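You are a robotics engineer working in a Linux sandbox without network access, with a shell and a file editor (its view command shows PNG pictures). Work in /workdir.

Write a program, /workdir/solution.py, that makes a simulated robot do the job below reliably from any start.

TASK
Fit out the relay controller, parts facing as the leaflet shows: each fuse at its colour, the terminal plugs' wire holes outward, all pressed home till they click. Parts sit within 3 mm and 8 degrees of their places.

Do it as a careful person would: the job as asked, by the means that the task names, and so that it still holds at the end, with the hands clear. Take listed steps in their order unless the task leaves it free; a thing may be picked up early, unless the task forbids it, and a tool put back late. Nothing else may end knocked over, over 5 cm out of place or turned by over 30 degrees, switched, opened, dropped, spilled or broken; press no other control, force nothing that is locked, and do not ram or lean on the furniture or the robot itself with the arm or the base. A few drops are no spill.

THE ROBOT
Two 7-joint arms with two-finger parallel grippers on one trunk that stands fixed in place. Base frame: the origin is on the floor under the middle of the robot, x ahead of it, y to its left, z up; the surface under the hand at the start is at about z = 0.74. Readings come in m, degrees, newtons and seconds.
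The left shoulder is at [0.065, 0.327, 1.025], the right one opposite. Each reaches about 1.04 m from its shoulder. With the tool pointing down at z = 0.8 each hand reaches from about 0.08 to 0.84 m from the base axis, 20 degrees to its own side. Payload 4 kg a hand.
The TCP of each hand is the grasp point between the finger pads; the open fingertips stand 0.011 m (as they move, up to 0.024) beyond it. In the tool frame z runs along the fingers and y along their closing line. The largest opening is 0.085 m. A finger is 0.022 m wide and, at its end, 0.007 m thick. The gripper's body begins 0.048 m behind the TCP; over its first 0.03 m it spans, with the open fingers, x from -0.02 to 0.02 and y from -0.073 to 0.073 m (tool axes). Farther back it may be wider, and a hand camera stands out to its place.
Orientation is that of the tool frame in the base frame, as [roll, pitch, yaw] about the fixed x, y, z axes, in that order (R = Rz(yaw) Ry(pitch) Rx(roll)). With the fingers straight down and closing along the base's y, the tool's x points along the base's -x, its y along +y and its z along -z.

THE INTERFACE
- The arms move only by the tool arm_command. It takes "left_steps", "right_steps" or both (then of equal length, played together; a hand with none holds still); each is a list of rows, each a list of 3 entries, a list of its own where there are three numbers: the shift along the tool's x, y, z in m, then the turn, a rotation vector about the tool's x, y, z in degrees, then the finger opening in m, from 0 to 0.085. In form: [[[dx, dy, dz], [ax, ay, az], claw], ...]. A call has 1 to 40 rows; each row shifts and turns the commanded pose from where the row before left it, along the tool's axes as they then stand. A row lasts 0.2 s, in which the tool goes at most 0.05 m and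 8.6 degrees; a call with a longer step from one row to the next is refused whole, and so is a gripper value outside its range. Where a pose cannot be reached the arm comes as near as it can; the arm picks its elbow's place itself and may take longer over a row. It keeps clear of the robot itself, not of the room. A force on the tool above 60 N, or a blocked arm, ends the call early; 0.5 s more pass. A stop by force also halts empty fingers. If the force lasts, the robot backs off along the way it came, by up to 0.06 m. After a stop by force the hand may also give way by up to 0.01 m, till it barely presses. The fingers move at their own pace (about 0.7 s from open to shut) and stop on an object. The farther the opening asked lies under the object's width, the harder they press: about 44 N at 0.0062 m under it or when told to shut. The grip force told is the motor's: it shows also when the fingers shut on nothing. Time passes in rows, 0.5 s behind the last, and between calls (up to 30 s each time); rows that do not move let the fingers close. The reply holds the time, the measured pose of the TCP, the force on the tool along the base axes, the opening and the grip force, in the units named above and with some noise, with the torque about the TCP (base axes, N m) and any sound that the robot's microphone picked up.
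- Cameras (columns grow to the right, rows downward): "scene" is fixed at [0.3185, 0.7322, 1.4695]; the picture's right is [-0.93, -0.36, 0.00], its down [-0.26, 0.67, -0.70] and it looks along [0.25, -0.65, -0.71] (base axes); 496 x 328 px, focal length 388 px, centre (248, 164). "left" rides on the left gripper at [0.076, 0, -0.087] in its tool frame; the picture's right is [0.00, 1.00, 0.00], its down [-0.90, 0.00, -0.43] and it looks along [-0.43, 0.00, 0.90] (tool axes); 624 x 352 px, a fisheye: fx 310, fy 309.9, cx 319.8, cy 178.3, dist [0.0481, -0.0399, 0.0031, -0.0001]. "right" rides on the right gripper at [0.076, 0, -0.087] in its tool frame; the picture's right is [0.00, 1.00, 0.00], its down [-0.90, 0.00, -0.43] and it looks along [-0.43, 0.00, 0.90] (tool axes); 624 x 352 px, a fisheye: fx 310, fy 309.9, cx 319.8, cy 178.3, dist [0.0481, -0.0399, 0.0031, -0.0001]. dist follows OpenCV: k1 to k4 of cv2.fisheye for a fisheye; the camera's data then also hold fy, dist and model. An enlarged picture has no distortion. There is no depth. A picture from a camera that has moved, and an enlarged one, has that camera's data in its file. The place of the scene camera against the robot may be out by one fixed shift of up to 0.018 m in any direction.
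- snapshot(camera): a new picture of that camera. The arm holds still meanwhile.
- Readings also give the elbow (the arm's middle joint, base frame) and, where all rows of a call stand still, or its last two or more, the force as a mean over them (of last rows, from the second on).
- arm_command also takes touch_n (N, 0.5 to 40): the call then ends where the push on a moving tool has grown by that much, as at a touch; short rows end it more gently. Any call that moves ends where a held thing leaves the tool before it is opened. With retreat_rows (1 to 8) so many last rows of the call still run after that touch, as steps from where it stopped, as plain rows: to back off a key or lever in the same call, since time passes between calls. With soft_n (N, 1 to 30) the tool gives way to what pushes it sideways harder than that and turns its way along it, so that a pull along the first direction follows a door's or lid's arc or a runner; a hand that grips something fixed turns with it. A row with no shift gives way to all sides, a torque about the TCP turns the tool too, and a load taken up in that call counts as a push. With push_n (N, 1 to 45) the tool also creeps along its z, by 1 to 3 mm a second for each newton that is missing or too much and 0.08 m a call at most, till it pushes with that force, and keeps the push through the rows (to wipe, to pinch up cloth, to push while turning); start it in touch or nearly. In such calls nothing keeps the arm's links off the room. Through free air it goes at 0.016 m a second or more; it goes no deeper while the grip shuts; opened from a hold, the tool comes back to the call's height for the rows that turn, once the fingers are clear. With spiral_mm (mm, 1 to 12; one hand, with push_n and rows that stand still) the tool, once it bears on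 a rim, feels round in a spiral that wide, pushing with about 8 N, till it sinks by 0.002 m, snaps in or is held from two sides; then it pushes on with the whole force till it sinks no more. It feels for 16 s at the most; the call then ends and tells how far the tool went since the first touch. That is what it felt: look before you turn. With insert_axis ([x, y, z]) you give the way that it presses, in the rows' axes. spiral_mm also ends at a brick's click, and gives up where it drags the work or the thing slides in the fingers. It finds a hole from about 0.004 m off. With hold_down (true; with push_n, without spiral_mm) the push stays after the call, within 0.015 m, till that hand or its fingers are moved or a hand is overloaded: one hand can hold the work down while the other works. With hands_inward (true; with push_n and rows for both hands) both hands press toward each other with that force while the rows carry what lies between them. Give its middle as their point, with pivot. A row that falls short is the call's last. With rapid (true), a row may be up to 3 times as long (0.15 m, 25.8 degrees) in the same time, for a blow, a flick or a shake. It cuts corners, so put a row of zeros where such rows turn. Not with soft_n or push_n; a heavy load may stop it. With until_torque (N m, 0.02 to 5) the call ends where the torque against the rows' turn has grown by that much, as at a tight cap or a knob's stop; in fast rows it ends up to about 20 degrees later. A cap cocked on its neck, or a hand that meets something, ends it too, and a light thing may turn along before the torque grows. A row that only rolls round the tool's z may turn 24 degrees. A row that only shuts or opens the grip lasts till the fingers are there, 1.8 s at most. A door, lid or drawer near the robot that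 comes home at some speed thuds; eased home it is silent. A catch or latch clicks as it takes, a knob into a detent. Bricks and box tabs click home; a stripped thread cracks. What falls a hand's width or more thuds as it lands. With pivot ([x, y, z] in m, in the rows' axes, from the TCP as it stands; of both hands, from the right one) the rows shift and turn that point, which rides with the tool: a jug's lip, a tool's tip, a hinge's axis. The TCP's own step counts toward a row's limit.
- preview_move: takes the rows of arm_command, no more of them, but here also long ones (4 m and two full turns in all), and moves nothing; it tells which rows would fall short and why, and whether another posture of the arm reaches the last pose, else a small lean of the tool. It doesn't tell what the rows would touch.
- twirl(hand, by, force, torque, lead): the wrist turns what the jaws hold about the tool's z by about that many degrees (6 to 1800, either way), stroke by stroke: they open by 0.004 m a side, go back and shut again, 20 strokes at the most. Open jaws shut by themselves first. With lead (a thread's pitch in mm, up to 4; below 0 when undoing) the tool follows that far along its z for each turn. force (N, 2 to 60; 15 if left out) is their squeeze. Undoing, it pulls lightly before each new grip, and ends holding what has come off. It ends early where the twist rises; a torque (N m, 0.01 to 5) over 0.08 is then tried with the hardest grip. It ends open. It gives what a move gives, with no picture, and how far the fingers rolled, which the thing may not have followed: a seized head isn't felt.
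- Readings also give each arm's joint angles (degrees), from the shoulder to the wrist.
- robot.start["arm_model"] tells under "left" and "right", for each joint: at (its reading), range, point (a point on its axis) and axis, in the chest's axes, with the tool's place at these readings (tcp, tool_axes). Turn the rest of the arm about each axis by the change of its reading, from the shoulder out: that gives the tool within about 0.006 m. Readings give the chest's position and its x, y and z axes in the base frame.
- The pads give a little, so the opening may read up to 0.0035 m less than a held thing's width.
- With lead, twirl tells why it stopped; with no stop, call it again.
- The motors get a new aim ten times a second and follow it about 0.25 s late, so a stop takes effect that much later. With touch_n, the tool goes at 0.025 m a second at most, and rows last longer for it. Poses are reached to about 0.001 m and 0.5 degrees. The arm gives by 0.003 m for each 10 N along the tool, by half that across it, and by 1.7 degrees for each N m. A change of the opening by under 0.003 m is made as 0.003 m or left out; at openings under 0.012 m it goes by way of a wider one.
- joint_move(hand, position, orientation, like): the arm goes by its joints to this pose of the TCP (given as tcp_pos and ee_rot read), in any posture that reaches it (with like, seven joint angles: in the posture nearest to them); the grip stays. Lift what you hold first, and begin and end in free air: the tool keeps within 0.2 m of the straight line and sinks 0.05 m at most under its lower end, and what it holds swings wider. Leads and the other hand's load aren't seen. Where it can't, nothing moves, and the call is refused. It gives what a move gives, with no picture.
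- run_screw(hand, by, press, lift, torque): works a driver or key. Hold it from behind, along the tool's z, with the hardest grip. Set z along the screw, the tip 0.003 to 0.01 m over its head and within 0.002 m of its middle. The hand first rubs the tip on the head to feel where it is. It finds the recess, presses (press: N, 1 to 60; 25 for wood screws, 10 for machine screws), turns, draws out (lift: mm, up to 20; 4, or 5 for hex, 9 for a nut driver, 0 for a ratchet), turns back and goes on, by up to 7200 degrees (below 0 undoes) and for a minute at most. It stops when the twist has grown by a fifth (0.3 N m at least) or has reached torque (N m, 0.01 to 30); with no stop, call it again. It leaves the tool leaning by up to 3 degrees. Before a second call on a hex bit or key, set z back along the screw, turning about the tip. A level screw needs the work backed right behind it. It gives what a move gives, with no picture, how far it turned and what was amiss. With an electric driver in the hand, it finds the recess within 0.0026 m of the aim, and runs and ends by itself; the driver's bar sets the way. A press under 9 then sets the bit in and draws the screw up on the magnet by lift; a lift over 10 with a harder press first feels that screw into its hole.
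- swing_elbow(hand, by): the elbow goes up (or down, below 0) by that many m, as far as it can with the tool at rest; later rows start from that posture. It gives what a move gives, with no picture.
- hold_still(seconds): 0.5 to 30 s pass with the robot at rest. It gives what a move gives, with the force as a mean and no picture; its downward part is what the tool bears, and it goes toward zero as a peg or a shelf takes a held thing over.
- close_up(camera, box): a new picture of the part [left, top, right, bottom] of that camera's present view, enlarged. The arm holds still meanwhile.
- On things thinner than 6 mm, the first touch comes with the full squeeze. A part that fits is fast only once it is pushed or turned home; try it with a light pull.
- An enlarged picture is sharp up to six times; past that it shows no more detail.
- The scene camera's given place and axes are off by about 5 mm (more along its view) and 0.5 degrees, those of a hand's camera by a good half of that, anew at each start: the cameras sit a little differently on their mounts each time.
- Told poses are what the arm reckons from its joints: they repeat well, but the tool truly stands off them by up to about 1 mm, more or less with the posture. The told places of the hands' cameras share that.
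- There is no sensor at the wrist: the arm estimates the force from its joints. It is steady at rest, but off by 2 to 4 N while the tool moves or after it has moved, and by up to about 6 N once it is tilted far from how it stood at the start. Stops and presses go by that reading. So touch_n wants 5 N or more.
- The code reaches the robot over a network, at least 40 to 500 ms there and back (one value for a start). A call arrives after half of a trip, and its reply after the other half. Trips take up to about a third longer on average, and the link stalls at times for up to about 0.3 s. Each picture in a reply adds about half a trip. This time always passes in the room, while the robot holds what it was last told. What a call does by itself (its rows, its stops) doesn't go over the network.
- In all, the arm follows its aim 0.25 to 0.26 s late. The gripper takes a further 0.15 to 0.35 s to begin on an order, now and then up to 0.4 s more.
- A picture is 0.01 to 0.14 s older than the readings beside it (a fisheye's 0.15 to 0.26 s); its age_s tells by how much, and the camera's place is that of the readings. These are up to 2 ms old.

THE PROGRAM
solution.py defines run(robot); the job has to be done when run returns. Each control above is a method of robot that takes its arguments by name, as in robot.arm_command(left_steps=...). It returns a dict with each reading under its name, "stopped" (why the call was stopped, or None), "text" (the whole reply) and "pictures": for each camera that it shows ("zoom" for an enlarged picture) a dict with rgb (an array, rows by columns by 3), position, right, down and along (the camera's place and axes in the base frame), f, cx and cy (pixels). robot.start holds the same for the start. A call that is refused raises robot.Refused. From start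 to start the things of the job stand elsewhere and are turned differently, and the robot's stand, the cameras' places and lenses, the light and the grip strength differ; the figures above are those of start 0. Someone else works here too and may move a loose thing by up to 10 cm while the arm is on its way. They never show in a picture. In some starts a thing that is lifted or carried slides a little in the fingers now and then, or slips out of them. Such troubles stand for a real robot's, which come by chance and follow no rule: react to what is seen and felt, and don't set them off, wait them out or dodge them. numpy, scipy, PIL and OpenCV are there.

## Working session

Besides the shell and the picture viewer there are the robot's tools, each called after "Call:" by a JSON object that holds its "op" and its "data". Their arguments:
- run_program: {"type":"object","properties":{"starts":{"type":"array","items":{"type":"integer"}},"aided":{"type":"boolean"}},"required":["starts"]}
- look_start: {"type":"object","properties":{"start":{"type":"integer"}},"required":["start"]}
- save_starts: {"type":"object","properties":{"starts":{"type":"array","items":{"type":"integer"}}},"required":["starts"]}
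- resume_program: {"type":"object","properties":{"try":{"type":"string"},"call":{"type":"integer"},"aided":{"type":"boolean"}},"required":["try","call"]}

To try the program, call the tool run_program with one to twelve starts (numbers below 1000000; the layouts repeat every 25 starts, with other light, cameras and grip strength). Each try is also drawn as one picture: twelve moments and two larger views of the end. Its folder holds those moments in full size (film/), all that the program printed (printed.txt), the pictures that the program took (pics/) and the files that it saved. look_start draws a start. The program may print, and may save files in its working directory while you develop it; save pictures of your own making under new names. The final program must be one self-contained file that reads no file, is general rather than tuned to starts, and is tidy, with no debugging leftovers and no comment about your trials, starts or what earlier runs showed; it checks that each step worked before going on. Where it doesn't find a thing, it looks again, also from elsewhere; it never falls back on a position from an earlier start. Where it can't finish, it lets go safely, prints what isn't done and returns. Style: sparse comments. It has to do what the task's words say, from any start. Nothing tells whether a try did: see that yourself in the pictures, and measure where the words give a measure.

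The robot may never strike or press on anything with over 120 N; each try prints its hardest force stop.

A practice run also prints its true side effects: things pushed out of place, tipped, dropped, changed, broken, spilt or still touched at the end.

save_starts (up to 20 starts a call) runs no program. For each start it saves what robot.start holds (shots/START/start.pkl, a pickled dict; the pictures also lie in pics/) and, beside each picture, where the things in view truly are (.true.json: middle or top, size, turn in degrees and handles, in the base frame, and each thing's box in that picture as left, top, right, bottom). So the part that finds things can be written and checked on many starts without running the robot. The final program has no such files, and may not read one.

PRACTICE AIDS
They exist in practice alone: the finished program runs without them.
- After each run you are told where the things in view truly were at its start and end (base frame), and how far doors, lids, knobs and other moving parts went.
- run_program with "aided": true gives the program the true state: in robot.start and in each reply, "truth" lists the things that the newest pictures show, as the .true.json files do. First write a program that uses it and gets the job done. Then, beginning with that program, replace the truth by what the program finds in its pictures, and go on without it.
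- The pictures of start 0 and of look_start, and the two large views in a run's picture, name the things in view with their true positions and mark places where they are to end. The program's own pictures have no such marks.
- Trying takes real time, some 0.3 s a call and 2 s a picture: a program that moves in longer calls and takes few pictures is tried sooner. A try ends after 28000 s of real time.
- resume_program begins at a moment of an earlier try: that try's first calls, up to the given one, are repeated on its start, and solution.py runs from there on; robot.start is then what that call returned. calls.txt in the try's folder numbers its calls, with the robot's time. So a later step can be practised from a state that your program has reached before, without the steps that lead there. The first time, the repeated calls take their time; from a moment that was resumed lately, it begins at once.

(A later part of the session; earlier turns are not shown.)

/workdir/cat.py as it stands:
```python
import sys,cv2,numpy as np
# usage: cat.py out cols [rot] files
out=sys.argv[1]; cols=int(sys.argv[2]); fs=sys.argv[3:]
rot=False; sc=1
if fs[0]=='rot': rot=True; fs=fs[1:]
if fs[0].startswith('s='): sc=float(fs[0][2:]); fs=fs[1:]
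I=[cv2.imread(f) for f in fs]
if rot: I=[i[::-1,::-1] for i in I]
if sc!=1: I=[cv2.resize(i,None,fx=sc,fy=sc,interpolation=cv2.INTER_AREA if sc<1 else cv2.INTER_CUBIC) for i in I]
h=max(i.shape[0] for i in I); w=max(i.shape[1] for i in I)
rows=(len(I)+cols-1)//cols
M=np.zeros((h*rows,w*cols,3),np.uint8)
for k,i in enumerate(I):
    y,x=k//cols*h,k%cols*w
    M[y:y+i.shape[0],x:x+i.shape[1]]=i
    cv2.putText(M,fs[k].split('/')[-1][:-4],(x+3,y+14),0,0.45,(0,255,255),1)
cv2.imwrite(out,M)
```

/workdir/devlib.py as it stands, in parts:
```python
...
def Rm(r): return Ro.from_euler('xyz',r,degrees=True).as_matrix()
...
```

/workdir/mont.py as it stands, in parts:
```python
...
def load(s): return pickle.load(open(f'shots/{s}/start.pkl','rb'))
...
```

```bash
cd /workdir; R=runs/005_start0; grep -E '^move|refused|reach' $R/printed.txt | cut -c1-170 | awk '{print}' | tail -80 | cut -c1-150; ls $R/*.png | wc -l
```

```text
left hand out of reach, approached as far as the arm can: row 3 (row 3: joint 1, 5 at its end (1 is at the shoulder); short by 0.004 m and 4.0 degrees
move left 62.0 [0.738 0.317 0.81 ] err [-48.2 -42.   32.4] 56.7 [175.3, -52.5, 173.5, 63.0, 175.5, -62.6, 58.7] F [-2.2, -0.3, -2.2] w 0.0851 0.0 None
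left hand out of reach, approached as far as the arm can: row 2 (row 2: joint 1, 3, 5 at its end (1 is at the shoulder); short by 0.004 m and 4.0 degr
move left 65.0 [0.6978 0.317  0.8073] err [0.6 0.4 0.8] 0.5 [175.2, -44.2, 175.1, 104.3, 154.6, 4.3, 28.4] F [-2.4, 1.0, -2.3] w 0.0851 0.0 None
move left 67.9 [0.7179 0.3518 0.8073] err [0.1 0.1 0.4] 0.2 [145.2, -60.2, 148.4, 73.4, 169.4, -43.8, 86.6] F [-1.6, -1.8, -2.3] w 0.0851 0.0 None
move left 70.7 [0.7422 0.3284 0.8189] err [ 0.1 -0.2  0.3] 0.4 [172.7, -68.3, 174.1, 32.3, 176.5, -83.4, 115.4] F [-1.5, -0.4, -2.8] w 0.0851 0.1 None
move left 72.1 [0.738 0.317 0.84 ] err [  2.8   8.6 -15.3] 24.2 [173.0, -65.7, 175.1, 36.9, 175.5, -79.8, 108.1] F [-0.3, -0.5, -2.5] w 0.0851 0.0 Non
left hand out of reach, approached as far as the arm can: row 2 (row 2: joint 1, 3, 5 at its end (1 is at the shoulder); short by 0.006 m and 9.0 degr
move left 73.5 [0.738 0.317 0.84 ] err [  1.6   6.2 -11.2] 19.2 [173.2, -64.1, 175.8, 39.8, 174.7, -77.6, 103.0] F [-2.2, 0.0, -2.9] w 0.0851 0.0 None
left hand out of reach, approached as far as the arm can: row 2 (row 2: joint 1, 3, 5 at its end (1 is at the shoulder); short by 0.004 m and 7.0 degr
move left 75.4 [0.738 0.317 0.87 ] err [  0.5   4.2 -27.2] 63.7 [173.6, -60.3, 176.5, 45.5, 174.2, -72.9, 69.6] F [-0.3, 0.9, -0.7] w 0.0851 0.0 None
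left hand out of reach, approached as far as the arm can: row 5 (row 5: joint 1, 3, 5 at its end (1 is at the shoulder); short by 0.002 m and 5.0 degr
move left 76.8 [0.37  0.181 0.866] err [302.7 115.8 -18.5] 52.5 [175.3, -49.5, 176.4, 68.0, 174.4, -60.5, 57.2] F [-1.9, -0.1, -1.2] w 0.0851 0.1 None
left hand out of reach, approached as far as the arm can: row 2 (row 2: joint 1, 3, 5 at its end (1 is at the shoulder); short by 0.01 m and 2.0 degre
move left 77.6 [0.3905 0.181  0.8024] err [275.1 112.7  43.5] 57.0 [175.4, -48.9, 176.4, 69.6, 174.1, -59.8, 56.2] F [-0.4, -0.2, -1.9] w 0.0851 0.0 N
left hand out of reach, approached as far as the arm can: row 1 (row 1: joint 1, 3, 5 at its end (1 is at the shoulder); short by 0.03 m and 6.0 degre
move left 79.8 [0.3298 0.181  0.8033] err [157.6  54.7  21.2] 27.6 [175.5, -28.0, 167.7, 128.0, 173.9, -4.0, 25.1] F [-1.0, 1.3, -2.4] w 0.0851 0.0 No
left hand out of reach, approached as far as the arm can: row 5 (row 5: joint 1, 5 at its end (1 is at the shoulder); short by 0.011 m and 2.0 degrees
move left 81.5 [0.3499 0.2158 0.8033] err [56.2  8.   7.9] 15.1 [143.3, -36.5, 138.0, 145.1, 176.4, 13.1, 54.2] F [-2.5, -1.1, -4.5] w 0.0851 0.0 None
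left hand out of reach, approached as far as the arm can: row 4 (row 4: joint 4, 5 at its end (1 is at the shoulder); short by 0.029 m and 8.0 degrees
move left 84.8 [0.3742 0.1924 0.8149] err [0.3 2.2 1.1] 1.3 [175.4, -28.8, 161.6, 125.1, 175.1, -28.8, 102.2] F [-1.8, 0.6, -4.3] w 0.0851 0.1 None
move left 86.0 [0.382  0.1831 0.8149] err [-7.6 11.5  1.1] 60.4 [175.4, -28.8, 161.6, 125.1, 175.0, -28.8, 102.2] F [-1.8, 0.7, -4.1] w 0.0851 0.1 Non
left hand out of reach, approached as far as the arm can: row 1 (row 1: joint 1, 5 at its end (1 is at the shoulder); short by 0.003 m and 8.0 degrees
move left 87.2 [0.37  0.181 0.836] err [  2.8  14.3 -16.9] 28.2 [176.3, -27.8, 162.5, 125.6, 174.3, -28.7, 99.3] F [-0.8, 1.3, -1.5] w 0.0851 0.1 None
left hand out of reach, approached as far as the arm can: row 1 (row 1: joint 1, 5 at its end (1 is at the shoulder); short by 0.004 m and 4.0 degrees
move left 88.7 [0.37  0.181 0.866] err [  2.8  13.3 -37.9] 87.3 [175.9, -25.6, 161.5, 127.0, 175.0, -27.4, 78.6] F [-1.7, -0.5, -2.8] w 0.0851 0.1 Non
left hand out of reach, approached as far as the arm can: row 3 (row 3: joint 1, 5 at its end (1 is at the shoulder); short by 0.003 m and 4.0 degrees
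move left 89.6 [0.56  0.07  0.875] err [-178.7  120.3  -44.2] 83.7 [175.9, -25.8, 161.6, 125.8, 173.8, -27.9, 76.0] F [-1.6, -0.9, -2.2] w 0.0851 0.0 
left hand out of reach, approached as far as the arm can: row 1 (row 1: joint 1, 5 at its end (1 is at the shoulder); short by 0.011 m and 4.0 degrees
move left 91.4 [0.5026 0.07   0.8369] err [-88.8  89.3  -3.3] 62.8 [175.2, -25.8, 156.6, 129.6, 174.8, -12.9, 50.7] F [-3.1, -1.6, -3.2] w 0.0851 0.0 
left hand out of reach, approached as far as the arm can: row 4 (row 4: joint 1, 5 at its end (1 is at the shoulder); short by 0.017 m and 8.0 degrees
move left 93.5 [0.5455 0.1097 0.8456] err [-0.2  0.3 -0.3] 0.2 [169.1, -39.7, 148.9, 104.3, 176.3, -26.8, 61.4] F [-3.3, -1.2, -5.0] w 0.0851 0.1 None
move left 94.9 [ 0.56  -0.08   0.875] err [-13.4 172.2 -26.5] 66.9 [175.7, -38.2, 153.8, 103.0, 174.8, -27.2, 52.7] F [-2.2, -0.7, -2.3] w 0.0851 0.0 
left hand out of reach, approached as far as the arm can: row 2 (row 2: joint 1, 5 at its end (1 is at the shoulder); short by 0.021 m and 8.0 degrees
move left 96.0 [ 0.5026 -0.08    0.8369] err [ 42.1 168.9  11.5] 62.8 [175.8, -37.9, 153.7, 104.3, 173.9, -25.1, 51.6] F [-2.9, -0.1, -3.7] w 0.0851 0
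left hand out of reach, approached as far as the arm can: row 1 (row 1: joint 1, 5 at its end (1 is at the shoulder); short by 0.016 m and 5.0 degrees
move left 97.3 [ 0.5455 -0.0403  0.8456] err [ -1.  120.8   2.3] 7.9 [176.3, -38.3, 153.3, 104.1, 173.9, -24.7, 51.6] F [-1.6, 1.5, -2.9] w 0.0851 0.1
left hand out of reach, approached as far as the arm can: row 1 (row 1: joint 1, 5 at its end (1 is at the shoulder); short by 0.024 m and 1.0 degrees
move left 98.6 [0.5   0.28  0.875] err [  36.8 -164.5  -22.2] 55.8 [175.1, -35.5, 155.3, 105.9, 175.4, -26.7, 41.7] F [-1.3, -1.6, -1.5] w 0.0851 0.1 
left hand out of reach, approached as far as the arm can: row 2 (row 2: joint 1, 5 at its end (1 is at the shoulder); short by 0.01 m and 4.0 degrees)
refused -33 is not a number from 0 to 352 [389, 0, 609, -33]
move left 101.4 [0.4426 0.28   0.8369] err [ 12.5 -21.6   3.7] 7.3 [174.9, -24.9, 164.4, 145.0, 162.4, 23.0, 18.0] F [-0.3, -0.6, -3.4] w 0.0851 0.0 N
left hand out of reach, approached as far as the arm can: row 7 (row 7: joint 1, 4 at its end (1 is at the shoulder); short by 0.025 m and 7.0 degrees
move left 104.4 [0.4855 0.3197 0.8456] err [-0.4  0.9 -0.1] 0.2 [132.1, -37.3, 139.6, 115.5, 176.5, -31.7, 87.2] F [-0.9, -2.0, -2.0] w 0.0851 0.1 Non
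move left 106.9 [0.57  0.28  0.875] err [-24.6  12.3  -9.1] 21.2 [174.0, -32.0, 174.1, 100.0, 176.3, -43.1, 23.6] F [-1.1, 1.9, -2.3] w 0.0851 0.0 Non
left hand out of reach, approached as far as the arm can: row 8 (row 8: joint 1, 3, 5 at its end (1 is at the shoulder); short by 0.009 m and 7.0 degr
move left 108.8 [0.5126 0.28   0.8369] err [9.5 5.2 9.9] 9.6 [176.1, -25.9, 173.9, 127.8, 168.6, 0.3, 15.2] F [-2.1, -0.2, -3.5] w 0.0851 0.1 None
left hand out of reach, approached as far as the arm can: row 4 (row 4: joint 1, 3, 5 at its end (1 is at the shoulder); short by 0.005 m and 3.0 degr
move left 111.9 [0.5555 0.3197 0.8456] err [-0.5 -0.1  0.3] 0.2 [140.4, -42.1, 144.6, 101.8, 176.5, -38.5, 85.3] F [-2.8, -1.4, -2.7] w 0.0851 0.0 Non
move left 114.7 [0.65  0.28  0.875] err [-21.3   8.7  -6.6] 16.9 [176.0, -41.2, 176.3, 81.0, 174.8, -53.5, 19.1] F [-0.3, -0.3, 0.2] w 0.0851 0.0 None
left hand out of reach, approached as far as the arm can: row 9 (row 9: joint 1, 3, 5 at its end (1 is at the shoulder); short by 0.011 m and 8.0 degr
move left 116.6 [0.5926 0.28   0.8369] err [16.7  5.4 14.3] 15.4 [175.4, -33.5, 174.2, 106.0, 175.2, -19.5, 11.6] F [-1.9, 1.0, -2.3] w 0.0851 0.1 Non
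left hand out of reach, approached as far as the arm can: row 3 (row 3: joint 1, 3, 5 at its end (1 is at the shoulder); short by 0.003 m and 2.0 degr
move left 119.6 [0.6355 0.3197 0.8456] err [-0.  -0.4 -0.3] 0.3 [148.3, -48.5, 149.4, 84.8, 176.5, -46.9, 83.4] F [-1.7, -1.4, -1.9] w 0.0851 0.0 None
move left 122.4 [0.4  0.3  0.95] err [ 39.3   2.9 -17.3] 12.8 [171.1, -15.1, 173.2, 112.3, 176.2, -49.5, 16.3] F [-1.1, -0.2, -2.6] w 0.0851 0.2 None
left hand out of reach, approached as far as the arm can: row 9 (row 9: joint 3, 5 at its end (1 is at the shoulder); short by 0.017 m and 6.0 degrees
move left 123.5 [0.42 0.05 0.85] err [ 16.1 219.3  71.4] 11.8 [175.2, -16.2, 172.6, 113.6, 175.5, -47.0, 10.6] F [-1.6, 0.1, -1.3] w 0.0851 0.1 None
left hand out of reach, approached as far as the arm can: row 2 (row 2: joint 1, 5 at its end (1 is at the shoulder); short by 0.04 m and 3.0 degrees)
move left 124.3 [0.42 0.05 0.85] err [ 13.7 202.7  65.7] 11.5 [176.4, -16.8, 171.4, 114.1, 175.3, -45.9, 8.0] F [-1.2, 0.8, 0.1] w 0.0851 0.1 None
left hand out of reach, approached as far as the arm can: row 1 (row 1: joint 1, 5 at its end (1 is at the shoulder); short by 0.021 m and 2.0 degrees
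move left 126.1 [0.42 0.05 0.85] err [ 12.4 193.   61.8] 11.5 [176.5, -17.3, 170.5, 114.5, 174.6, -45.1, 7.0] F [-0.7, 0.7, -2.5] w 0.0401 0.0 None
left hand out of reach, approached as far as the arm can: row 1 (row 1: joint 1, 5 at its end (1 is at the shoulder); short by 0.025 m and 2.0 degrees
move left 127.8 [0.42 0.05 0.85] err [ 11.2 184.   58.3] 11.5 [176.5, -17.6, 169.1, 115.1, 174.6, -43.8, 5.2] F [-1.1, 2.0, -1.7] w 0.0199 0.0 None
left hand out of reach, approached as far as the arm can: row 1 (row 1: joint 1, 5 at its end (1 is at the shoulder); short by 0.024 m and 2.0 degrees
move left 129.4 [0.42 0.05 0.85] err [ 10.5 175.6  55.6] 11.5 [176.5, -18.2, 167.9, 115.1, 174.6, -43.5, 3.8] F [-3.5, -0.7, -1.1] w 0.0 34.5 None
left hand out of reach, approached as far as the arm can: row 1 (row 1: joint 1, 5 at its end (1 is at the shoulder); short by 0.03 m and 2.0 degrees)
move right 133.8 [ 0.42 -0.15  0.85] err [ -1.1 -36.1  23.7] 13.4 [-28.2, 122.7, -153.1, 125.6, 85.8, 112.9, 176.3] F [-1.1, 1.3, -0.3] w 0.0851 0.0 s
right hand out of reach, approached as far as the arm can: row 12 (row 12: joint 2, 6, 7 at its end (1 is at the shoulder); short by 0.017 m and 6.0 d
move right 134.7 [ 0.42 -0.08  0.85] err [   1.1 -108.6   25.8] 13.7 [-27.1, 122.8, -155.1, 125.5, 86.1, 114.6, 176.1] F [-1.4, -0.3, 0.8] w 0.0851 0.
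right hand out of reach, approached as far as the arm can: row 1 (row 1: joint 2, 6, 7 at its end (1 is at the shoulder); short by 0.031 m and 4.0 deg
move left 136.4 [0.42 0.05 0.85] err [  8.6 162.2  51. ] 75.0 [175.6, -19.4, 164.8, 114.9, 175.2, -43.2, 9.0] F [-1.4, 0.3, -3.7] w 0.0 34.3 None
left hand out of reach, approached as far as the arm can: row 2 (row 2: joint 1, 5 at its end (1 is at the shoulder); short by 0.019 m and 8.0 degrees
move left 137.3 [0.42 0.05 0.85] err [  7.5 142.8  45.1] 1.4 [176.0, -20.4, 162.8, 115.3, 174.7, -41.2, 7.1] F [-1.2, 0.6, -3.4] w 0.0 34.4 None
left hand out of reach, approached as far as the arm can: row 1 (row 1: joint 1, 5 at its end (1 is at the shoulder); short by 0.014 m and 1.0 degrees
move left 138.9 [0.42 0.05 0.85] err [  5.6 132.1  42. ] 0.6 [176.5, -20.8, 161.6, 115.9, 174.8, -39.8, 5.7] F [-2.9, 0.1, -2.0] w 0.0199 0.1 None
left hand out of reach, approached as far as the arm can: row 1 (row 1: joint 1, 5 at its end (1 is at the shoulder); short by 0.026 m and 1.0 degrees
move left 140.6 [0.42 0.05 0.85] err [  4.7 122.   38.8] 0.9 [176.3, -21.4, 160.2, 116.2, 174.5, -38.7, 5.0] F [-0.4, -0.2, -2.2] w 0.0401 0.1 None
left hand out of reach, approached as far as the arm can: row 1 (row 1: joint 1, 5 at its end (1 is at the shoulder); short by 0.024 m and 1.0 degrees
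move left 142.6 [0.42 0.05 0.85] err [  4.1 113.2  35.9] 0.5 [176.5, -22.0, 159.0, 116.4, 174.8, -37.6, 3.6] F [-1.6, 2.0, -2.1] w 0.0851 0.0 None
left hand out of reach, approached as far as the arm can: row 1 (row 1: joint 1, 5 at its end (1 is at the shoulder); short by 0.023 m and 1.0 degrees
60
```

```bash
cd /workdir; R=runs/005_start0; python3 cat.py v/a.png 3 rot $R/z_00[1-3]*.png;  python3 cat.py v/b.png 6 s=0.5 $R/z_00[4-9]*.png $R/z_01*.png $R/z_02[0-7]*.png
```

```text
(no output)
```

View /workdir/v/a.png

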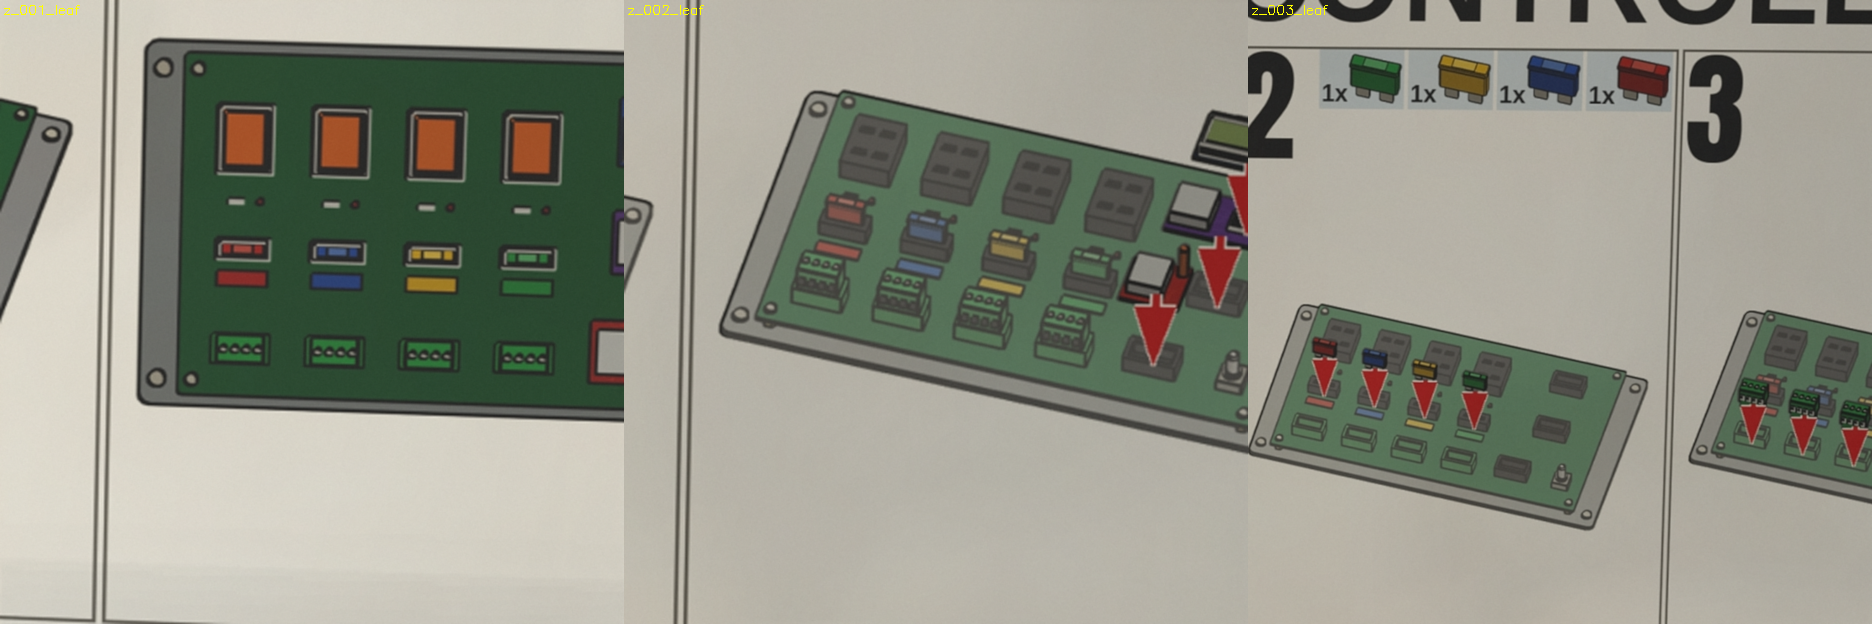

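View /workdir/v/b.png

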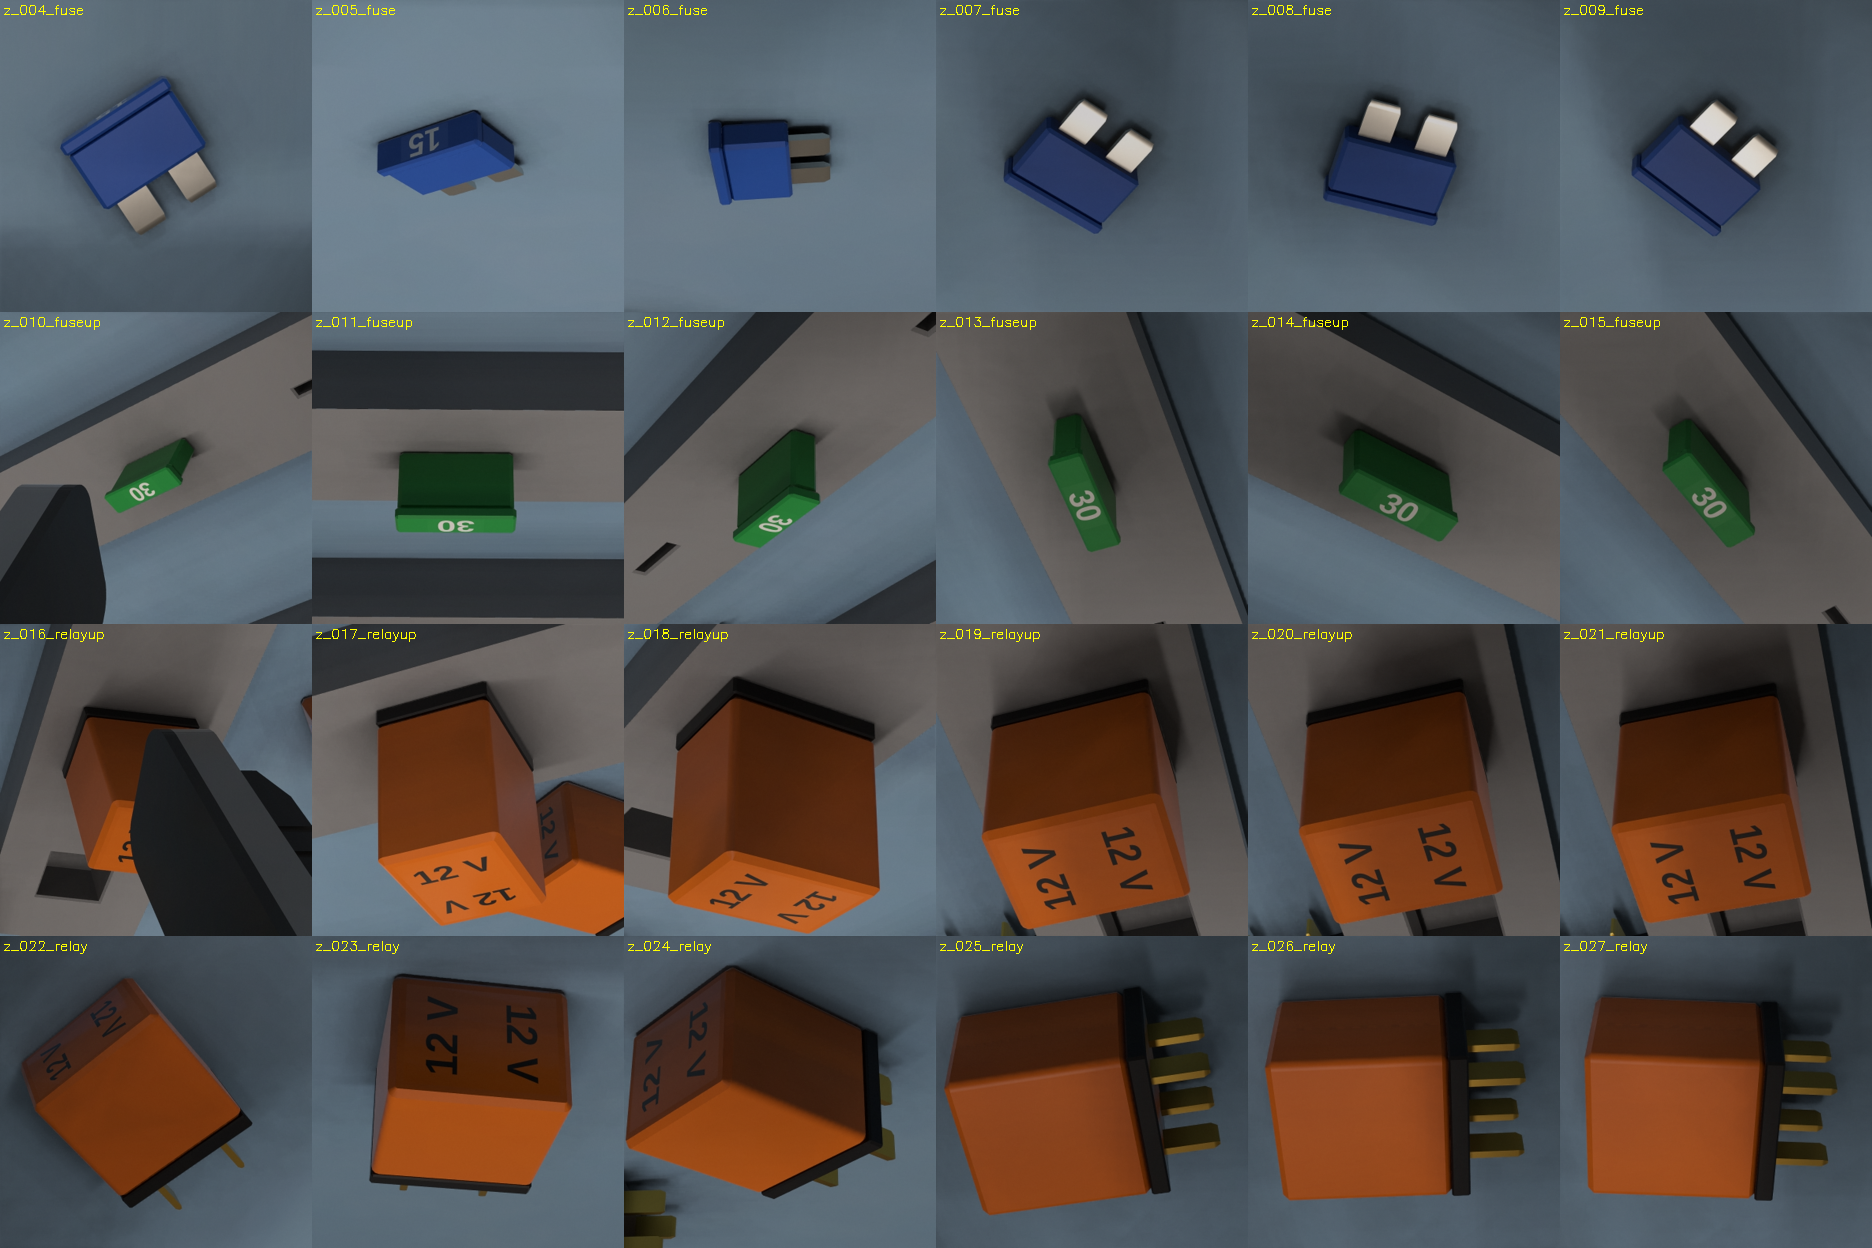

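```bash
cd /workdir; cat > t_kin.py <<'E'
import pickle,glob,numpy as np
from devlib import *
np.set_printoptions(precision=4,suppress=True,linewidth=150)
def fk(m,q):
    R=np.eye(3);t=np.zeros(3);pts=[];ax=[]
    for i in range(7):
        a=np.array(m['axis'][i]);a/=np.linalg.norm(a);p=np.array(m['point'][i])
        pts.append(R@p+t);ax.append(R@a)
        Q=Ro.from_rotvec(a*np.radians(q[i]-m['at'][i])).as_matrix()
        t=t+R@(p-Q@p);R=R@Q
    return R@np.array(m['tool_axes']).T,R@m['tcp']+t,np.array(pts),np.array(ax)
for s in (0,5):
  d=pickle.load(open(f'shots/{s}/start.pkl','rb'))
  for h in('left','right'):
    R,p,pts,ax=fk(d['arm_model'][h],np.zeros(7)); print(h);print(np.hstack([pts,ax]));print(p,R)
d=pickle.load(open(f'shots/0/start.pkl','rb'))
for f in sorted(glob.glob('runs/00[45]*/z_*.pkl'))[::8]:
    c=pickle.load(open(f,'rb'));h=c['hand'];o=c['o']
    R,p,pts,ax=fk(d['arm_model'][h],o[h+'_joint angles'])
    print(h,(p+d['chest position']-o[h+'_tcp_pos'])*1000,np.degrees(Ro.from_matrix(R.T@Rm(o[h+'_ee_rot'])).magnitude()))
print()
for s in range(25):
    d=pickle.load(open(f'shots/{s}/start.pkl','rb'))
    out=[]
    for h in('left','right'):
        c=d['pictures'][h];R=Rm(d[h+'_ee_rot'])
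        out+=[(R.T@(c['position']-d[h+'_tcp_pos'])*1000).round(1),(R.T@c['along']).round(3),c['f'],c['cx'],c['cy']]
    print(s,*out,d['left_joint angles'][:3],d['right_joint angles'][:3])
E
python3 t_kin.py
```

```text
left
[[ 0.06    0.33   -0.1284  0.      0.     -1.    ]
 [ 0.06    0.3354  0.     -0.      1.      0.    ]
 [ 0.06    0.3418  0.2103 -0.0001  0.0001  1.    ]
 [ 0.0599  0.3354  0.4207 -0.0001  1.      0.    ]
 [ 0.0599  0.3289  0.6292 -0.     -0.0001  1.    ]
 [ 0.06    0.3288  0.7352  0.      1.      0.0001]
 [ 0.06    0.3286  0.9026  0.     -0.      1.    ]]
[0.06   0.3286 1.0447] [[-1.     -0.0001  0.    ]
 [ 0.0001 -1.     -0.    ]
 [ 0.     -0.      1.    ]]
right
[[ 0.06   -0.33   -0.1284  0.      0.      1.    ]
 [ 0.06   -0.3354  0.     -0.      1.      0.    ]
 [ 0.06   -0.3417  0.2104 -0.0001  0.0001 -1.    ]
 [ 0.0601 -0.3354  0.4207 -0.      1.      0.0001]
 [ 0.06   -0.329   0.6291 -0.0001  0.     -1.    ]
 [ 0.0601 -0.3288  0.7351  0.      1.     -0.    ]
 [ 0.0601 -0.3286  0.9025 -0.0001 -0.0001 -1.    ]]
[ 0.06   -0.3286  1.0446] [[-1.     -0.      0.0001]
 [ 0.     -1.      0.0001]
 [ 0.0001  0.0001  1.    ]]
left
[[ 0.06    0.33   -0.1284  0.      0.     -1.    ]
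 [ 0.06    0.3354  0.      0.0001  1.      0.    ]
 [ 0.06    0.3417  0.2104  0.0001  0.      1.    ]
 [ 0.0601  0.3354  0.4207  0.      1.     -0.    ]
 [ 0.06    0.329   0.6292  0.     -0.0001  1.    ]
 [ 0.06    0.3288  0.7352 -0.0001  1.      0.0001]
 [ 0.06    0.3287  0.9026  0.     -0.0001  1.    ]]
[0.06   0.3286 1.0447] [[-1.      0.      0.    ]
 [-0.     -1.     -0.0001]
 [ 0.     -0.0001  1.    ]]
right
[[ 0.06   -0.33   -0.1284  0.      0.      1.    ]
 [ 0.06   -0.3354 -0.     -0.      1.      0.    ]
 [ 0.06   -0.3418  0.2103 -0.0001  0.     -1.    ]
 [ 0.06   -0.3354  0.4208  0.      1.      0.    ]
 [ 0.0601 -0.329   0.6293 -0.0001  0.0001 -1.    ]
 [ 0.0601 -0.3289  0.7352  0.0001  1.      0.0001]
 [ 0.0602 -0.3287  0.9026 -0.0001  0.0001 -1.    ]]
[ 0.0602 -0.3287  1.0447] [[-1.     -0.0001  0.0001]
 [ 0.0001 -1.     -0.0001]
 [ 0.0001 -0.0001  1.    ]]
right [ 0.1992 -0.0229  0.5088] 0.10981162368129466
right [ 0.2531 -0.1941  0.2155] 0.05973498386027178
right [-0.6592  0.4629  0.1454] 0.0708430265009513
right [ 0.1226  0.0466 -0.0811] 0.08288996724477002
right [-0.3945 -0.0473 -0.4067] 0.10886764270562416
left [0.2929 0.8673 0.1553] 0.10764305308075578
left [-0.1779  0.1886 -0.3846] 0.047016111231900505
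left [-0.2015 -0.1168 -0.2578] 0.03773161176721376
left [-0.3373  0.3608 -0.2413] 0.11728481269989467
left [-0.0661 -0.2498  0.1784] 0.039382095156899374
left [-0.0147  0.3419  0.3047] 0.07543003308418844
right [ 0.0328  0.1512 -0.334 ] 0.07354319826380366

0 [ 76.7  -0.6 -87.1] [-0.431 -0.     0.902] 310.0 319.8 178.3 [ 76.4   0.5 -87.9] [-0.431  0.001  0.903] 310.0 319.8 178.3 [119.3, -40.9, 76.1] [4.1, 33.3, -36.1]
1 [ 76.6   0.9 -87. ] [-0.43  -0.     0.903] 310.0 319.8 178.3 [ 76.3  -0.2 -87.4] [-0.431 -0.     0.903] 310.0 319.8 178.3 [29.6, 25.5, 52.8] [6.6, 34.5, -32.1]
2 [ 75.8   0.4 -87.3] [-0.43  -0.001  0.903] 310.0 319.8 178.3 [ 76.8  -0.2 -87.6] [-0.431 -0.001  0.902] 310.0 319.8 178.3 [-27.1, 35.6, -51.9] [1.6, 31.3, -35.6]
3 [ 77.1  -0.1 -87.1] [-0.432  0.     0.902] 310.0 319.8 178.3 [ 76.2  -0.1 -87.9] [-0.432  0.     0.902] 310.0 319.8 178.3 [33.1, 23.5, 60.3] [6.0, 22.1, -34.5]
4 [ 76.2  -0.2 -86.7] [-0.43  -0.001  0.903] 310.0 319.8 178.3 [ 76.4   0.2 -87.4] [-0.43  -0.     0.903] 310.0 319.8 178.3 [-41.8, 31.5, -67.6] [22.3, 23.6, -16.8]
5 [ 75.6   0.5 -87.1] [-0.43   0.001  0.903] 310.0 319.8 178.3 [ 76.4  -0.4 -87.9] [-0.43  -0.001  0.903] 310.0 319.8 178.3 [36.9, 32.5, 73.1] [9.7, 35.4, -32.1]
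6 [ 75.4  -0.  -86.9] [-0.429 -0.     0.903] 310.0 319.8 178.3 [ 76.8  -0.2 -87.7] [-0.429  0.     0.903] 310.0 319.8 178.3 [-1.9, 13.3, -30.6] [-31.3, 21.6, -72.2]
7 [ 76.8   0.9 -87.2] [-0.431 -0.002  0.902] 310.0 319.8 178.3 [ 76.1  -0.  -87.7] [-0.431 -0.002  0.902] 310.0 319.8 178.3 [-7.2, 28.5, -38.5] [-14.9, 16.7, -49.4]
8 [ 76.1  -0.6 -87.1] [-0.431 -0.002  0.902] 310.0 319.8 178.3 [ 76.2   0.3 -87.6] [-0.43  -0.001  0.903] 310.0 319.8 178.3 [35.1, 27.0, 70.4] [14.2, 35.9, -27.2]
9 [ 76.6   0.2 -87.2] [-0.431 -0.001  0.902] 310.0 319.8 178.3 [ 76.1  -0.2 -87.9] [-0.432 -0.     0.902] 310.0 319.8 178.3 [-39.8, 26.9, -69.3] [1.4, 35.3, -39.5]
10 [ 76.2   0.7 -87.2] [-0.43   0.002  0.903] 310.0 319.8 178.3 [ 76.6  -0.1 -87.5] [-0.43   0.002  0.903] 310.0 319.8 178.3 [-25.2, 34.7, -48.8] [35.1, 16.2, -8.9]
11 [ 75.6  -0.3 -87.3] [-0.431  0.001  0.902] 310.0 319.8 178.3 [ 76.5  -0.  -87.9] [-0.43   0.001  0.903] 310.0 319.8 178.3 [-22.7, 37.6, -68.9] [-12.2, 29.5, -48.5]
12 [ 77.2  -0.  -87. ] [-0.429 -0.001  0.903] 310.0 319.8 178.3 [ 75.9   0.4 -87.4] [-0.429 -0.001  0.903] 310.0 319.8 178.3 [-39.2, 24.9, -68.0] [12.1, 35.8, -27.3]
13 [ 75.7  -0.1 -87.1] [-0.431 -0.     0.902] 310.0 319.8 178.3 [ 76.7  -0.1 -87.3] [-0.431  0.     0.902] 310.0 319.8 178.3 [-21.9, 24.7, -47.4] [-0.8, 32.4, -40.0]
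14 [ 76.5  -0.5 -87.1] [-0.428  0.001  0.904] 310.0 319.8 178.3 [ 76.4   0.3 -87.4] [-0.43   0.001  0.903] 310.0 319.8 178.3 [34.9, 26.9, 67.3] [6.6, 34.8, -32.3]
15 [ 76.9  -0.2 -87.1] [-0.429  0.001  0.903] 310.0 319.8 178.3 [ 76.2  -0.1 -87.6] [-0.429 -0.     0.903] 310.0 319.8 178.3 [-24.8, 19.5, -46.6] [15.5, 21.6, -23.6]
16 [ 75.7   0.4 -86.9] [-0.43   0.     0.903] 310.0 319.8 178.3 [ 76.3  -0.1 -87.6] [-0.429 -0.001  0.903] 310.0 319.8 178.3 [10.1, 23.5, -31.2] [-18.3, 19.3, -56.0]
17 [ 76.3  -0.4 -87.1] [-0.429 -0.     0.903] 310.0 319.8 178.3 [ 76.4   0.3 -87.3] [-0.43   0.     0.903] 310.0 319.8 178.3 [-13.1, 23.3, -39.0] [18.6, 22.3, -21.0]
18 [ 76.6   0.7 -87.3] [-0.43   0.001  0.903] 310.0 319.8 178.3 [ 76.   -0.3 -87.7] [-0.43   0.     0.903] 310.0 319.8 178.3 [132.7, -40.5, 88.2] [-8.3, 17.9, -44.8]
19 [ 76.6  -0.6 -86.9] [-0.43  -0.001  0.903] 310.0 319.8 178.3 [ 76.2   0.4 -87.6] [-0.43  -0.001  0.903] 310.0 319.8 178.3 [-32.5, 19.6, -54.1] [-2.8, 30.6, -40.1]
20 [ 76.4  -0.5 -86.9] [-0.431 -0.002  0.902] 310.0 319.8 178.3 [ 76.4   0.5 -87.7] [-0.431 -0.001  0.903] 310.0 319.8 178.3 [-26.3, 21.6, -51.0] [-8.3, 31.1, -45.4]
21 [ 76.1  -0.8 -86.7] [-0.43   0.     0.903] 310.0 319.8 178.3 [ 76.2   0.5 -87.6] [-0.43   0.     0.903] 310.0 319.8 178.3 [-14.2, 28.0, -47.5] [-4.1, 19.1, -41.5]
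22 [ 76.8   0.3 -86.9] [-0.429  0.001  0.904] 310.0 319.8 178.3 [ 75.9  -0.3 -87.4] [-0.43   0.001  0.903] 310.0 319.8 178.3 [-23.7, 33.2, -64.8] [2.3, 32.9, -35.4]
23 [ 77.    0.4 -87.3] [-0.429  0.     0.903] 310.0 319.8 178.3 [ 75.9  -0.3 -87.8] [-0.43   0.     0.903] 310.0 319.8 178.3 [-40.0, 41.9, -68.1] [17.0, 22.9, -22.8]
24 [ 76.6   0.8 -86.9] [-0.428  0.     0.904] 310.0 319.8 178.3 [ 76.2  -0.5 -87.4] [-0.428  0.001  0.904] 310.0 319.8 178.3 [-5.8, 20.7, -25.1] [-12.0, 16.1, -46.0]
```

```bash
mkdir -p /workdir/src; cd /workdir; cat > src/a_head.py <<'E'
"""Fits fuses, terminal plugs, modules, knob and relays to the relay controller."""
import numpy as np
import cv2
from scipy import ndimage
from scipy.optimize import least_squares
from scipy.spatial.transform import Rotation

MM = 0.001
HANDS = ("left", "right")
EX, EY, EZ = np.eye(3)


def vec(*v):
    return np.array(v, float)


def unit(v):
    return v / (np.linalg.norm(v) + 1e-12)


def rot(axis, degrees):
    x, y, z = unit(np.asarray(axis, float))
    k = np.array([[0, -z, y], [z, 0, -x], [-y, x, 0]])
    a = np.radians(degrees)
    return np.eye(3) + np.sin(a) * k + (1 - np.cos(a)) * (k @ k)


def rotvec(R):
    return Rotation.from_matrix(R).as_rotvec()


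def from_rotvec(v):
    return rot(v, np.degrees(np.linalg.norm(v)))


def angle(R):
    return float(np.degrees(np.arccos(np.clip((np.trace(R) - 1) / 2, -1, 1))))


def wrap(degrees):
    return (degrees + 180) % 360 - 180


def heading(v):
    return float(np.degrees(np.arctan2(v[1], v[0])))


def pose(R=None, p=(0, 0, 0)):
    T = np.eye(4)
    if R is not None:
        T[:3, :3] = R
    T[:3, 3] = p
    return T


def inv(T):
    return pose(T[:3, :3].T, -T[:3, :3].T @ T[:3, 3])


def apply(T, points):
    return np.asarray(points) @ T[:3, :3].T + T[:3, 3]


def shifted(T, by):
    return pose(T[:3, :3], T[:3, 3] + by)


def gap(A, B):
    """Distance and angle between two poses."""
    return float(np.linalg.norm(A[:3, 3] - B[:3, 3])), angle(A[:3, :3].T @ B[:3, :3])


def blend(A, B, share):
    turn = from_rotvec(share * rotvec(A[:3, :3].T @ B[:3, :3]))
    return pose(A[:3, :3] @ turn, A[:3, 3] + share * (B[:3, 3] - A[:3, 3]))


def downward(yaw=0.0, lean=0.0, roll=0.0):
    """Tool axes, fingers down; at yaw 0 the camera is on the robot's side and lean points the fingers ahead."""
    return rot(EZ, yaw) @ rot(EY, -lean) @ rot(EX, roll) @ np.diag([-1.0, 1.0, -1.0])

E
cat > src/b_kin.py <<'E'

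# ---------------------------------------------------------------- arm kinematics

class Kinematics:
    def __init__(self, model, chest):
        self.limits = np.array(model["range"], float)
        self.axes = np.array([unit(np.array(a)) for a in model["axis"]]) @ chest[:3, :3].T
        self.points = apply(chest, model["point"])
        self.tool = chest @ pose(np.array(model["tool_axes"]).T, model["tcp"])
        self.tool, self.points, self.axes = self.chain(-np.array(model["at"]))
        self.tool[:3, :3] = Rotation.from_matrix(self.tool[:3, :3]).as_matrix()
        self.signs = np.sign(self.axes.sum(1))
        z = self.points[:, 2]
        self.shoulder = vec(*self.points[0, :2], z[1])
        self.upper, self.fore, self.hand = z[3] - z[1], z[5] - z[3], self.tool[2, 3] - z[5]
        self.side = np.sign(self.shoulder[1])

    def chain(self, q):
        """Tool pose, joint places and joint axes."""
        R, t = np.eye(3), np.zeros(3)
        points, axes = np.empty((7, 3)), np.empty((7, 3))
        for i in range(7):
            points[i], axes[i] = R @ self.points[i] + t, R @ self.axes[i]
            Q = rot(self.axes[i], q[i])
            t = t + R @ (self.points[i] - Q @ self.points[i])
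            R = R @ Q
        return pose(R, t) @ self.tool, points, axes

    def refine(self, T, q):
        q = np.array(q, float)
        for _ in range(14):
            now, points, axes = self.chain(q)
            error = np.r_[T[:3, 3] - now[:3, 3], 0.3 * rotvec(T[:3, :3] @ now[:3, :3].T)]
            if np.abs(error).max() < 5e-5:
                return q
            J = np.vstack([np.cross(axes, now[:3, 3] - points).T, 0.3 * axes.T])
            step = np.degrees(J.T @ np.linalg.solve(J @ J.T + 1e-5 * np.eye(6), error))
            q += step * min(1.0, 20 / np.abs(step).max())
        return None

    def strain(self, q):
        """Cost of standing near a joint's end or near a singular posture."""
        q = np.atleast_2d(q)
        room = np.minimum(q - self.limits[:, 0], self.limits[:, 1] - q)
        cost = (np.maximum(0, 1 - room / vec(30, 20, 30, 22, 30, 18, 25)) ** 2).sum(1) * 6
        cost += 3 * np.maximum(0, 1 - np.abs(q[:, 5]) / 25) ** 2 + 2 * np.maximum(0, 1 - np.abs(q[:, 1]) / 18) ** 2
        return np.where(room.min(1) < 4, np.inf, cost)

    def rough(self, T):
        """Elbow-up postures of an arm without link offsets, with their costs."""
        reach = T[:3, 3] - self.hand * T[:3, 2] - self.shoulder
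        d = np.linalg.norm(reach)
        if not 0.2 < d < self.upper + self.fore - 0.003:
            return np.zeros((0, 7)), np.zeros(0)
        ahead = reach / d
        up = unit(EZ - ahead * ahead[2])
        swivel = np.radians(np.arange(-30, 71, 10.0))
        along = (self.upper ** 2 - self.fore ** 2 + d * d) / (2 * d)
        out = np.outer(np.cos(swivel), up) + np.outer(np.sin(swivel), self.side * np.cross(up, ahead))
        elbow = along * ahead + np.sqrt(max(self.upper ** 2 - along ** 2, 0)) * out

        def aim(v):
            a = np.stack([np.arctan2(v[:, 1], v[:, 0]), np.arctan2(np.hypot(v[:, 0], v[:, 1]), v[:, 2])], 1)
            return a, Rotation.from_euler("ZY", a).as_matrix()
        a12, R2 = aim(elbow)
        a34, R4 = aim(np.einsum("nji,nj->ni", R2, reach - elbow))
        M = np.transpose(R2 @ R4, (0, 2, 1)) @ T[:3, :3] @ self.tool[:3, :3].T
        a56, R6 = aim(M[:, :, 2])
        M = np.transpose(R6, (0, 2, 1)) @ M
        q = np.degrees(np.hstack([a12, a34, a56, np.arctan2(M[:, 1, :1], M[:, 0, :1])]))
        flipped = q * vec(1, 1, 1, 1, 1, -1, 1) + vec(0, 0, 0, 0, 180, 0, 180)
        q = wrap(np.vstack([q, flipped]) * self.signs)
        low = np.maximum(0, 0.10 - elbow[:, 2]) * 30
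        cost = self.strain(q) + np.tile(((np.degrees(swivel) - 15) / 35) ** 2 + low, 2) + (q[:, 4] / 130) ** 2
        return q, cost

    def cost(self, T):
        costs = self.rough(T)[1]
        return float(costs.min()) if len(costs) else np.inf

    def solve(self, T, near=None, then=()):
        """A comfortable posture at T from which the poses in 'then' can be followed."""
        q, cost = self.rough(T)
        if near is not None and len(q):
            cost = cost + (np.abs(q - near) / 200).sum(1)
        best = (np.inf, None)
        for i in np.argsort(cost)[:6]:
            if cost[i] > best[0] or not np.isfinite(cost[i]):
                break
            exact = last = self.refine(T, q[i])
            total, before = cost[i], T
            for goal in (T, *then):
                steps = 1 + int(max(np.array(gap(before, goal)) / (0.08, 25)))
                for k in range(steps):
                    last = None if last is None else self.refine(blend(before, goal, (k + 1) / steps), last)
                total += np.inf if last is None else 0.5 * self.strain(last)[0]
                before = goal
            if total < best[0]:
                best = (total, exact)
        return best[1]

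E
cat > t_kin2.py <<'E'
exec(open('src/a_head.py').read());exec(open('src/b_kin.py').read())
import pickle,time
np.set_printoptions(precision=1,suppress=True,linewidth=150)
d=pickle.load(open('shots/0/start.pkl','rb'))
for h in HANDS:
    K=Kinematics(d['arm_model'][h],pose(np.array(d['chest axes']).T,d['chest position']))
    print(K.signs,K.upper,K.fore,K.hand,K.chain(d[h+'_joint angles'])[0][:3,3]*1000)
    for p,y,l in [((0.55,0.05,0.8),0,0),((0.55,0.05,0.8),90,0),((0.55,0.05,0.8),180,0),((0.55,0.05,0.8),-90,0),((0.4,0.1,0.77),0,45),((0.4,0.1,0.77),0,-45),((0.4,0.1,0.77),90,45),((0.4,0.1,0.77),90,-45),((0.9,0.15,0.77),0,30)]:
        t=time.time();T=pose(downward(y,l),p);q=K.solve(T);print(h,p,y,l,q,round(K.cost(T),2),round(time.time()-t,4))
E
python3 t_kin2.py
```

```text
[-1.  1.  1.  1.  1.  1.  1.] 0.420734085475051 0.31445875357070374 0.3095003583178437 [ 424.2  340.9 1065.3]
left (0.55, 0.05, 0.8) 0 0 [ 22.6  49.7 -13.   78.7  12.5  53.  141.3] 0.03 0.002
left (0.55, 0.05, 0.8) 90 0 [ 22.6  49.7 -13.   78.7  12.5  53.   51.3] 0.03 0.0012
left (0.55, 0.05, 0.8) 180 0 [ 22.6  49.7 -13.   78.7  12.5  53.  -38.7] 0.03 0.0011
left (0.55, 0.05, 0.8) -90 0 [  22.6   49.7  -13.    78.7   12.5   53.  -128.7] 0.03 0.0013
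left (0.4, 0.1, 0.77) 0 45 None inf 0.0004
left (0.4, 0.1, 0.77) 0 -45 [ 11.9  66.7 -21.8  69.3   0.2  86.9 151.4] 0.04 0.0012
left (0.4, 0.1, 0.77) 90 45 [ 46.5  61.2 -11.4  80.3  33.7  82.4  16.4] 0.09 0.0012
left (0.4, 0.1, 0.77) 90 -45 [ -7.8  49.9 -13.  126.5  95.4 -35.3  -7.3] 0.74 0.0019
left (0.9, 0.15, 0.77) 0 30 [ 10.1  77.1 -20.6  30.5  35.   46.8 152. ] 0.17 0.0012
[ 1.  1. -1.  1. -1.  1. -1.] 0.42071832256506125 0.31436015455232313 0.30950007970166826 [ 528.7 -122.6 1027.8]
right (0.55, 0.05, 0.8) 0 0 [ 32.3  56.2 -12.   63.7  11.3  61.2 135.5] 0.03 0.0012
right (0.55, 0.05, 0.8) 90 0 [  32.3   56.2  -12.    63.7   11.4   61.2 -134.5] 0.03 0.0011
right (0.55, 0.05, 0.8) 180 0 [ 32.3  56.2 -12.   63.7  11.4  61.2 -44.5] 0.03 0.0011
right (0.55, 0.05, 0.8) -90 0 [ 32.3  56.2 -12.   63.7  11.4  61.2  45.5] 0.03 0.0011
right (0.4, 0.1, 0.77) 0 45 [  58.1   55.9  -24.3  105.9  -86.9  -61.1 -150.3] 0.47 0.0012
right (0.4, 0.1, 0.77) 0 -45 [ 32.8  80.4 -20.2  32.2  -9.  103.1 138. ] 1.11 0.0019
right (0.4, 0.1, 0.77) 90 45 [  22.7   51.4  -12.8  115.3 -108.3   30.1  -14. ] 0.72 0.0012
right (0.4, 0.1, 0.77) 90 -45 None inf 0.0001
right (0.9, 0.15, 0.77) 0 30 None inf 0.0001
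```

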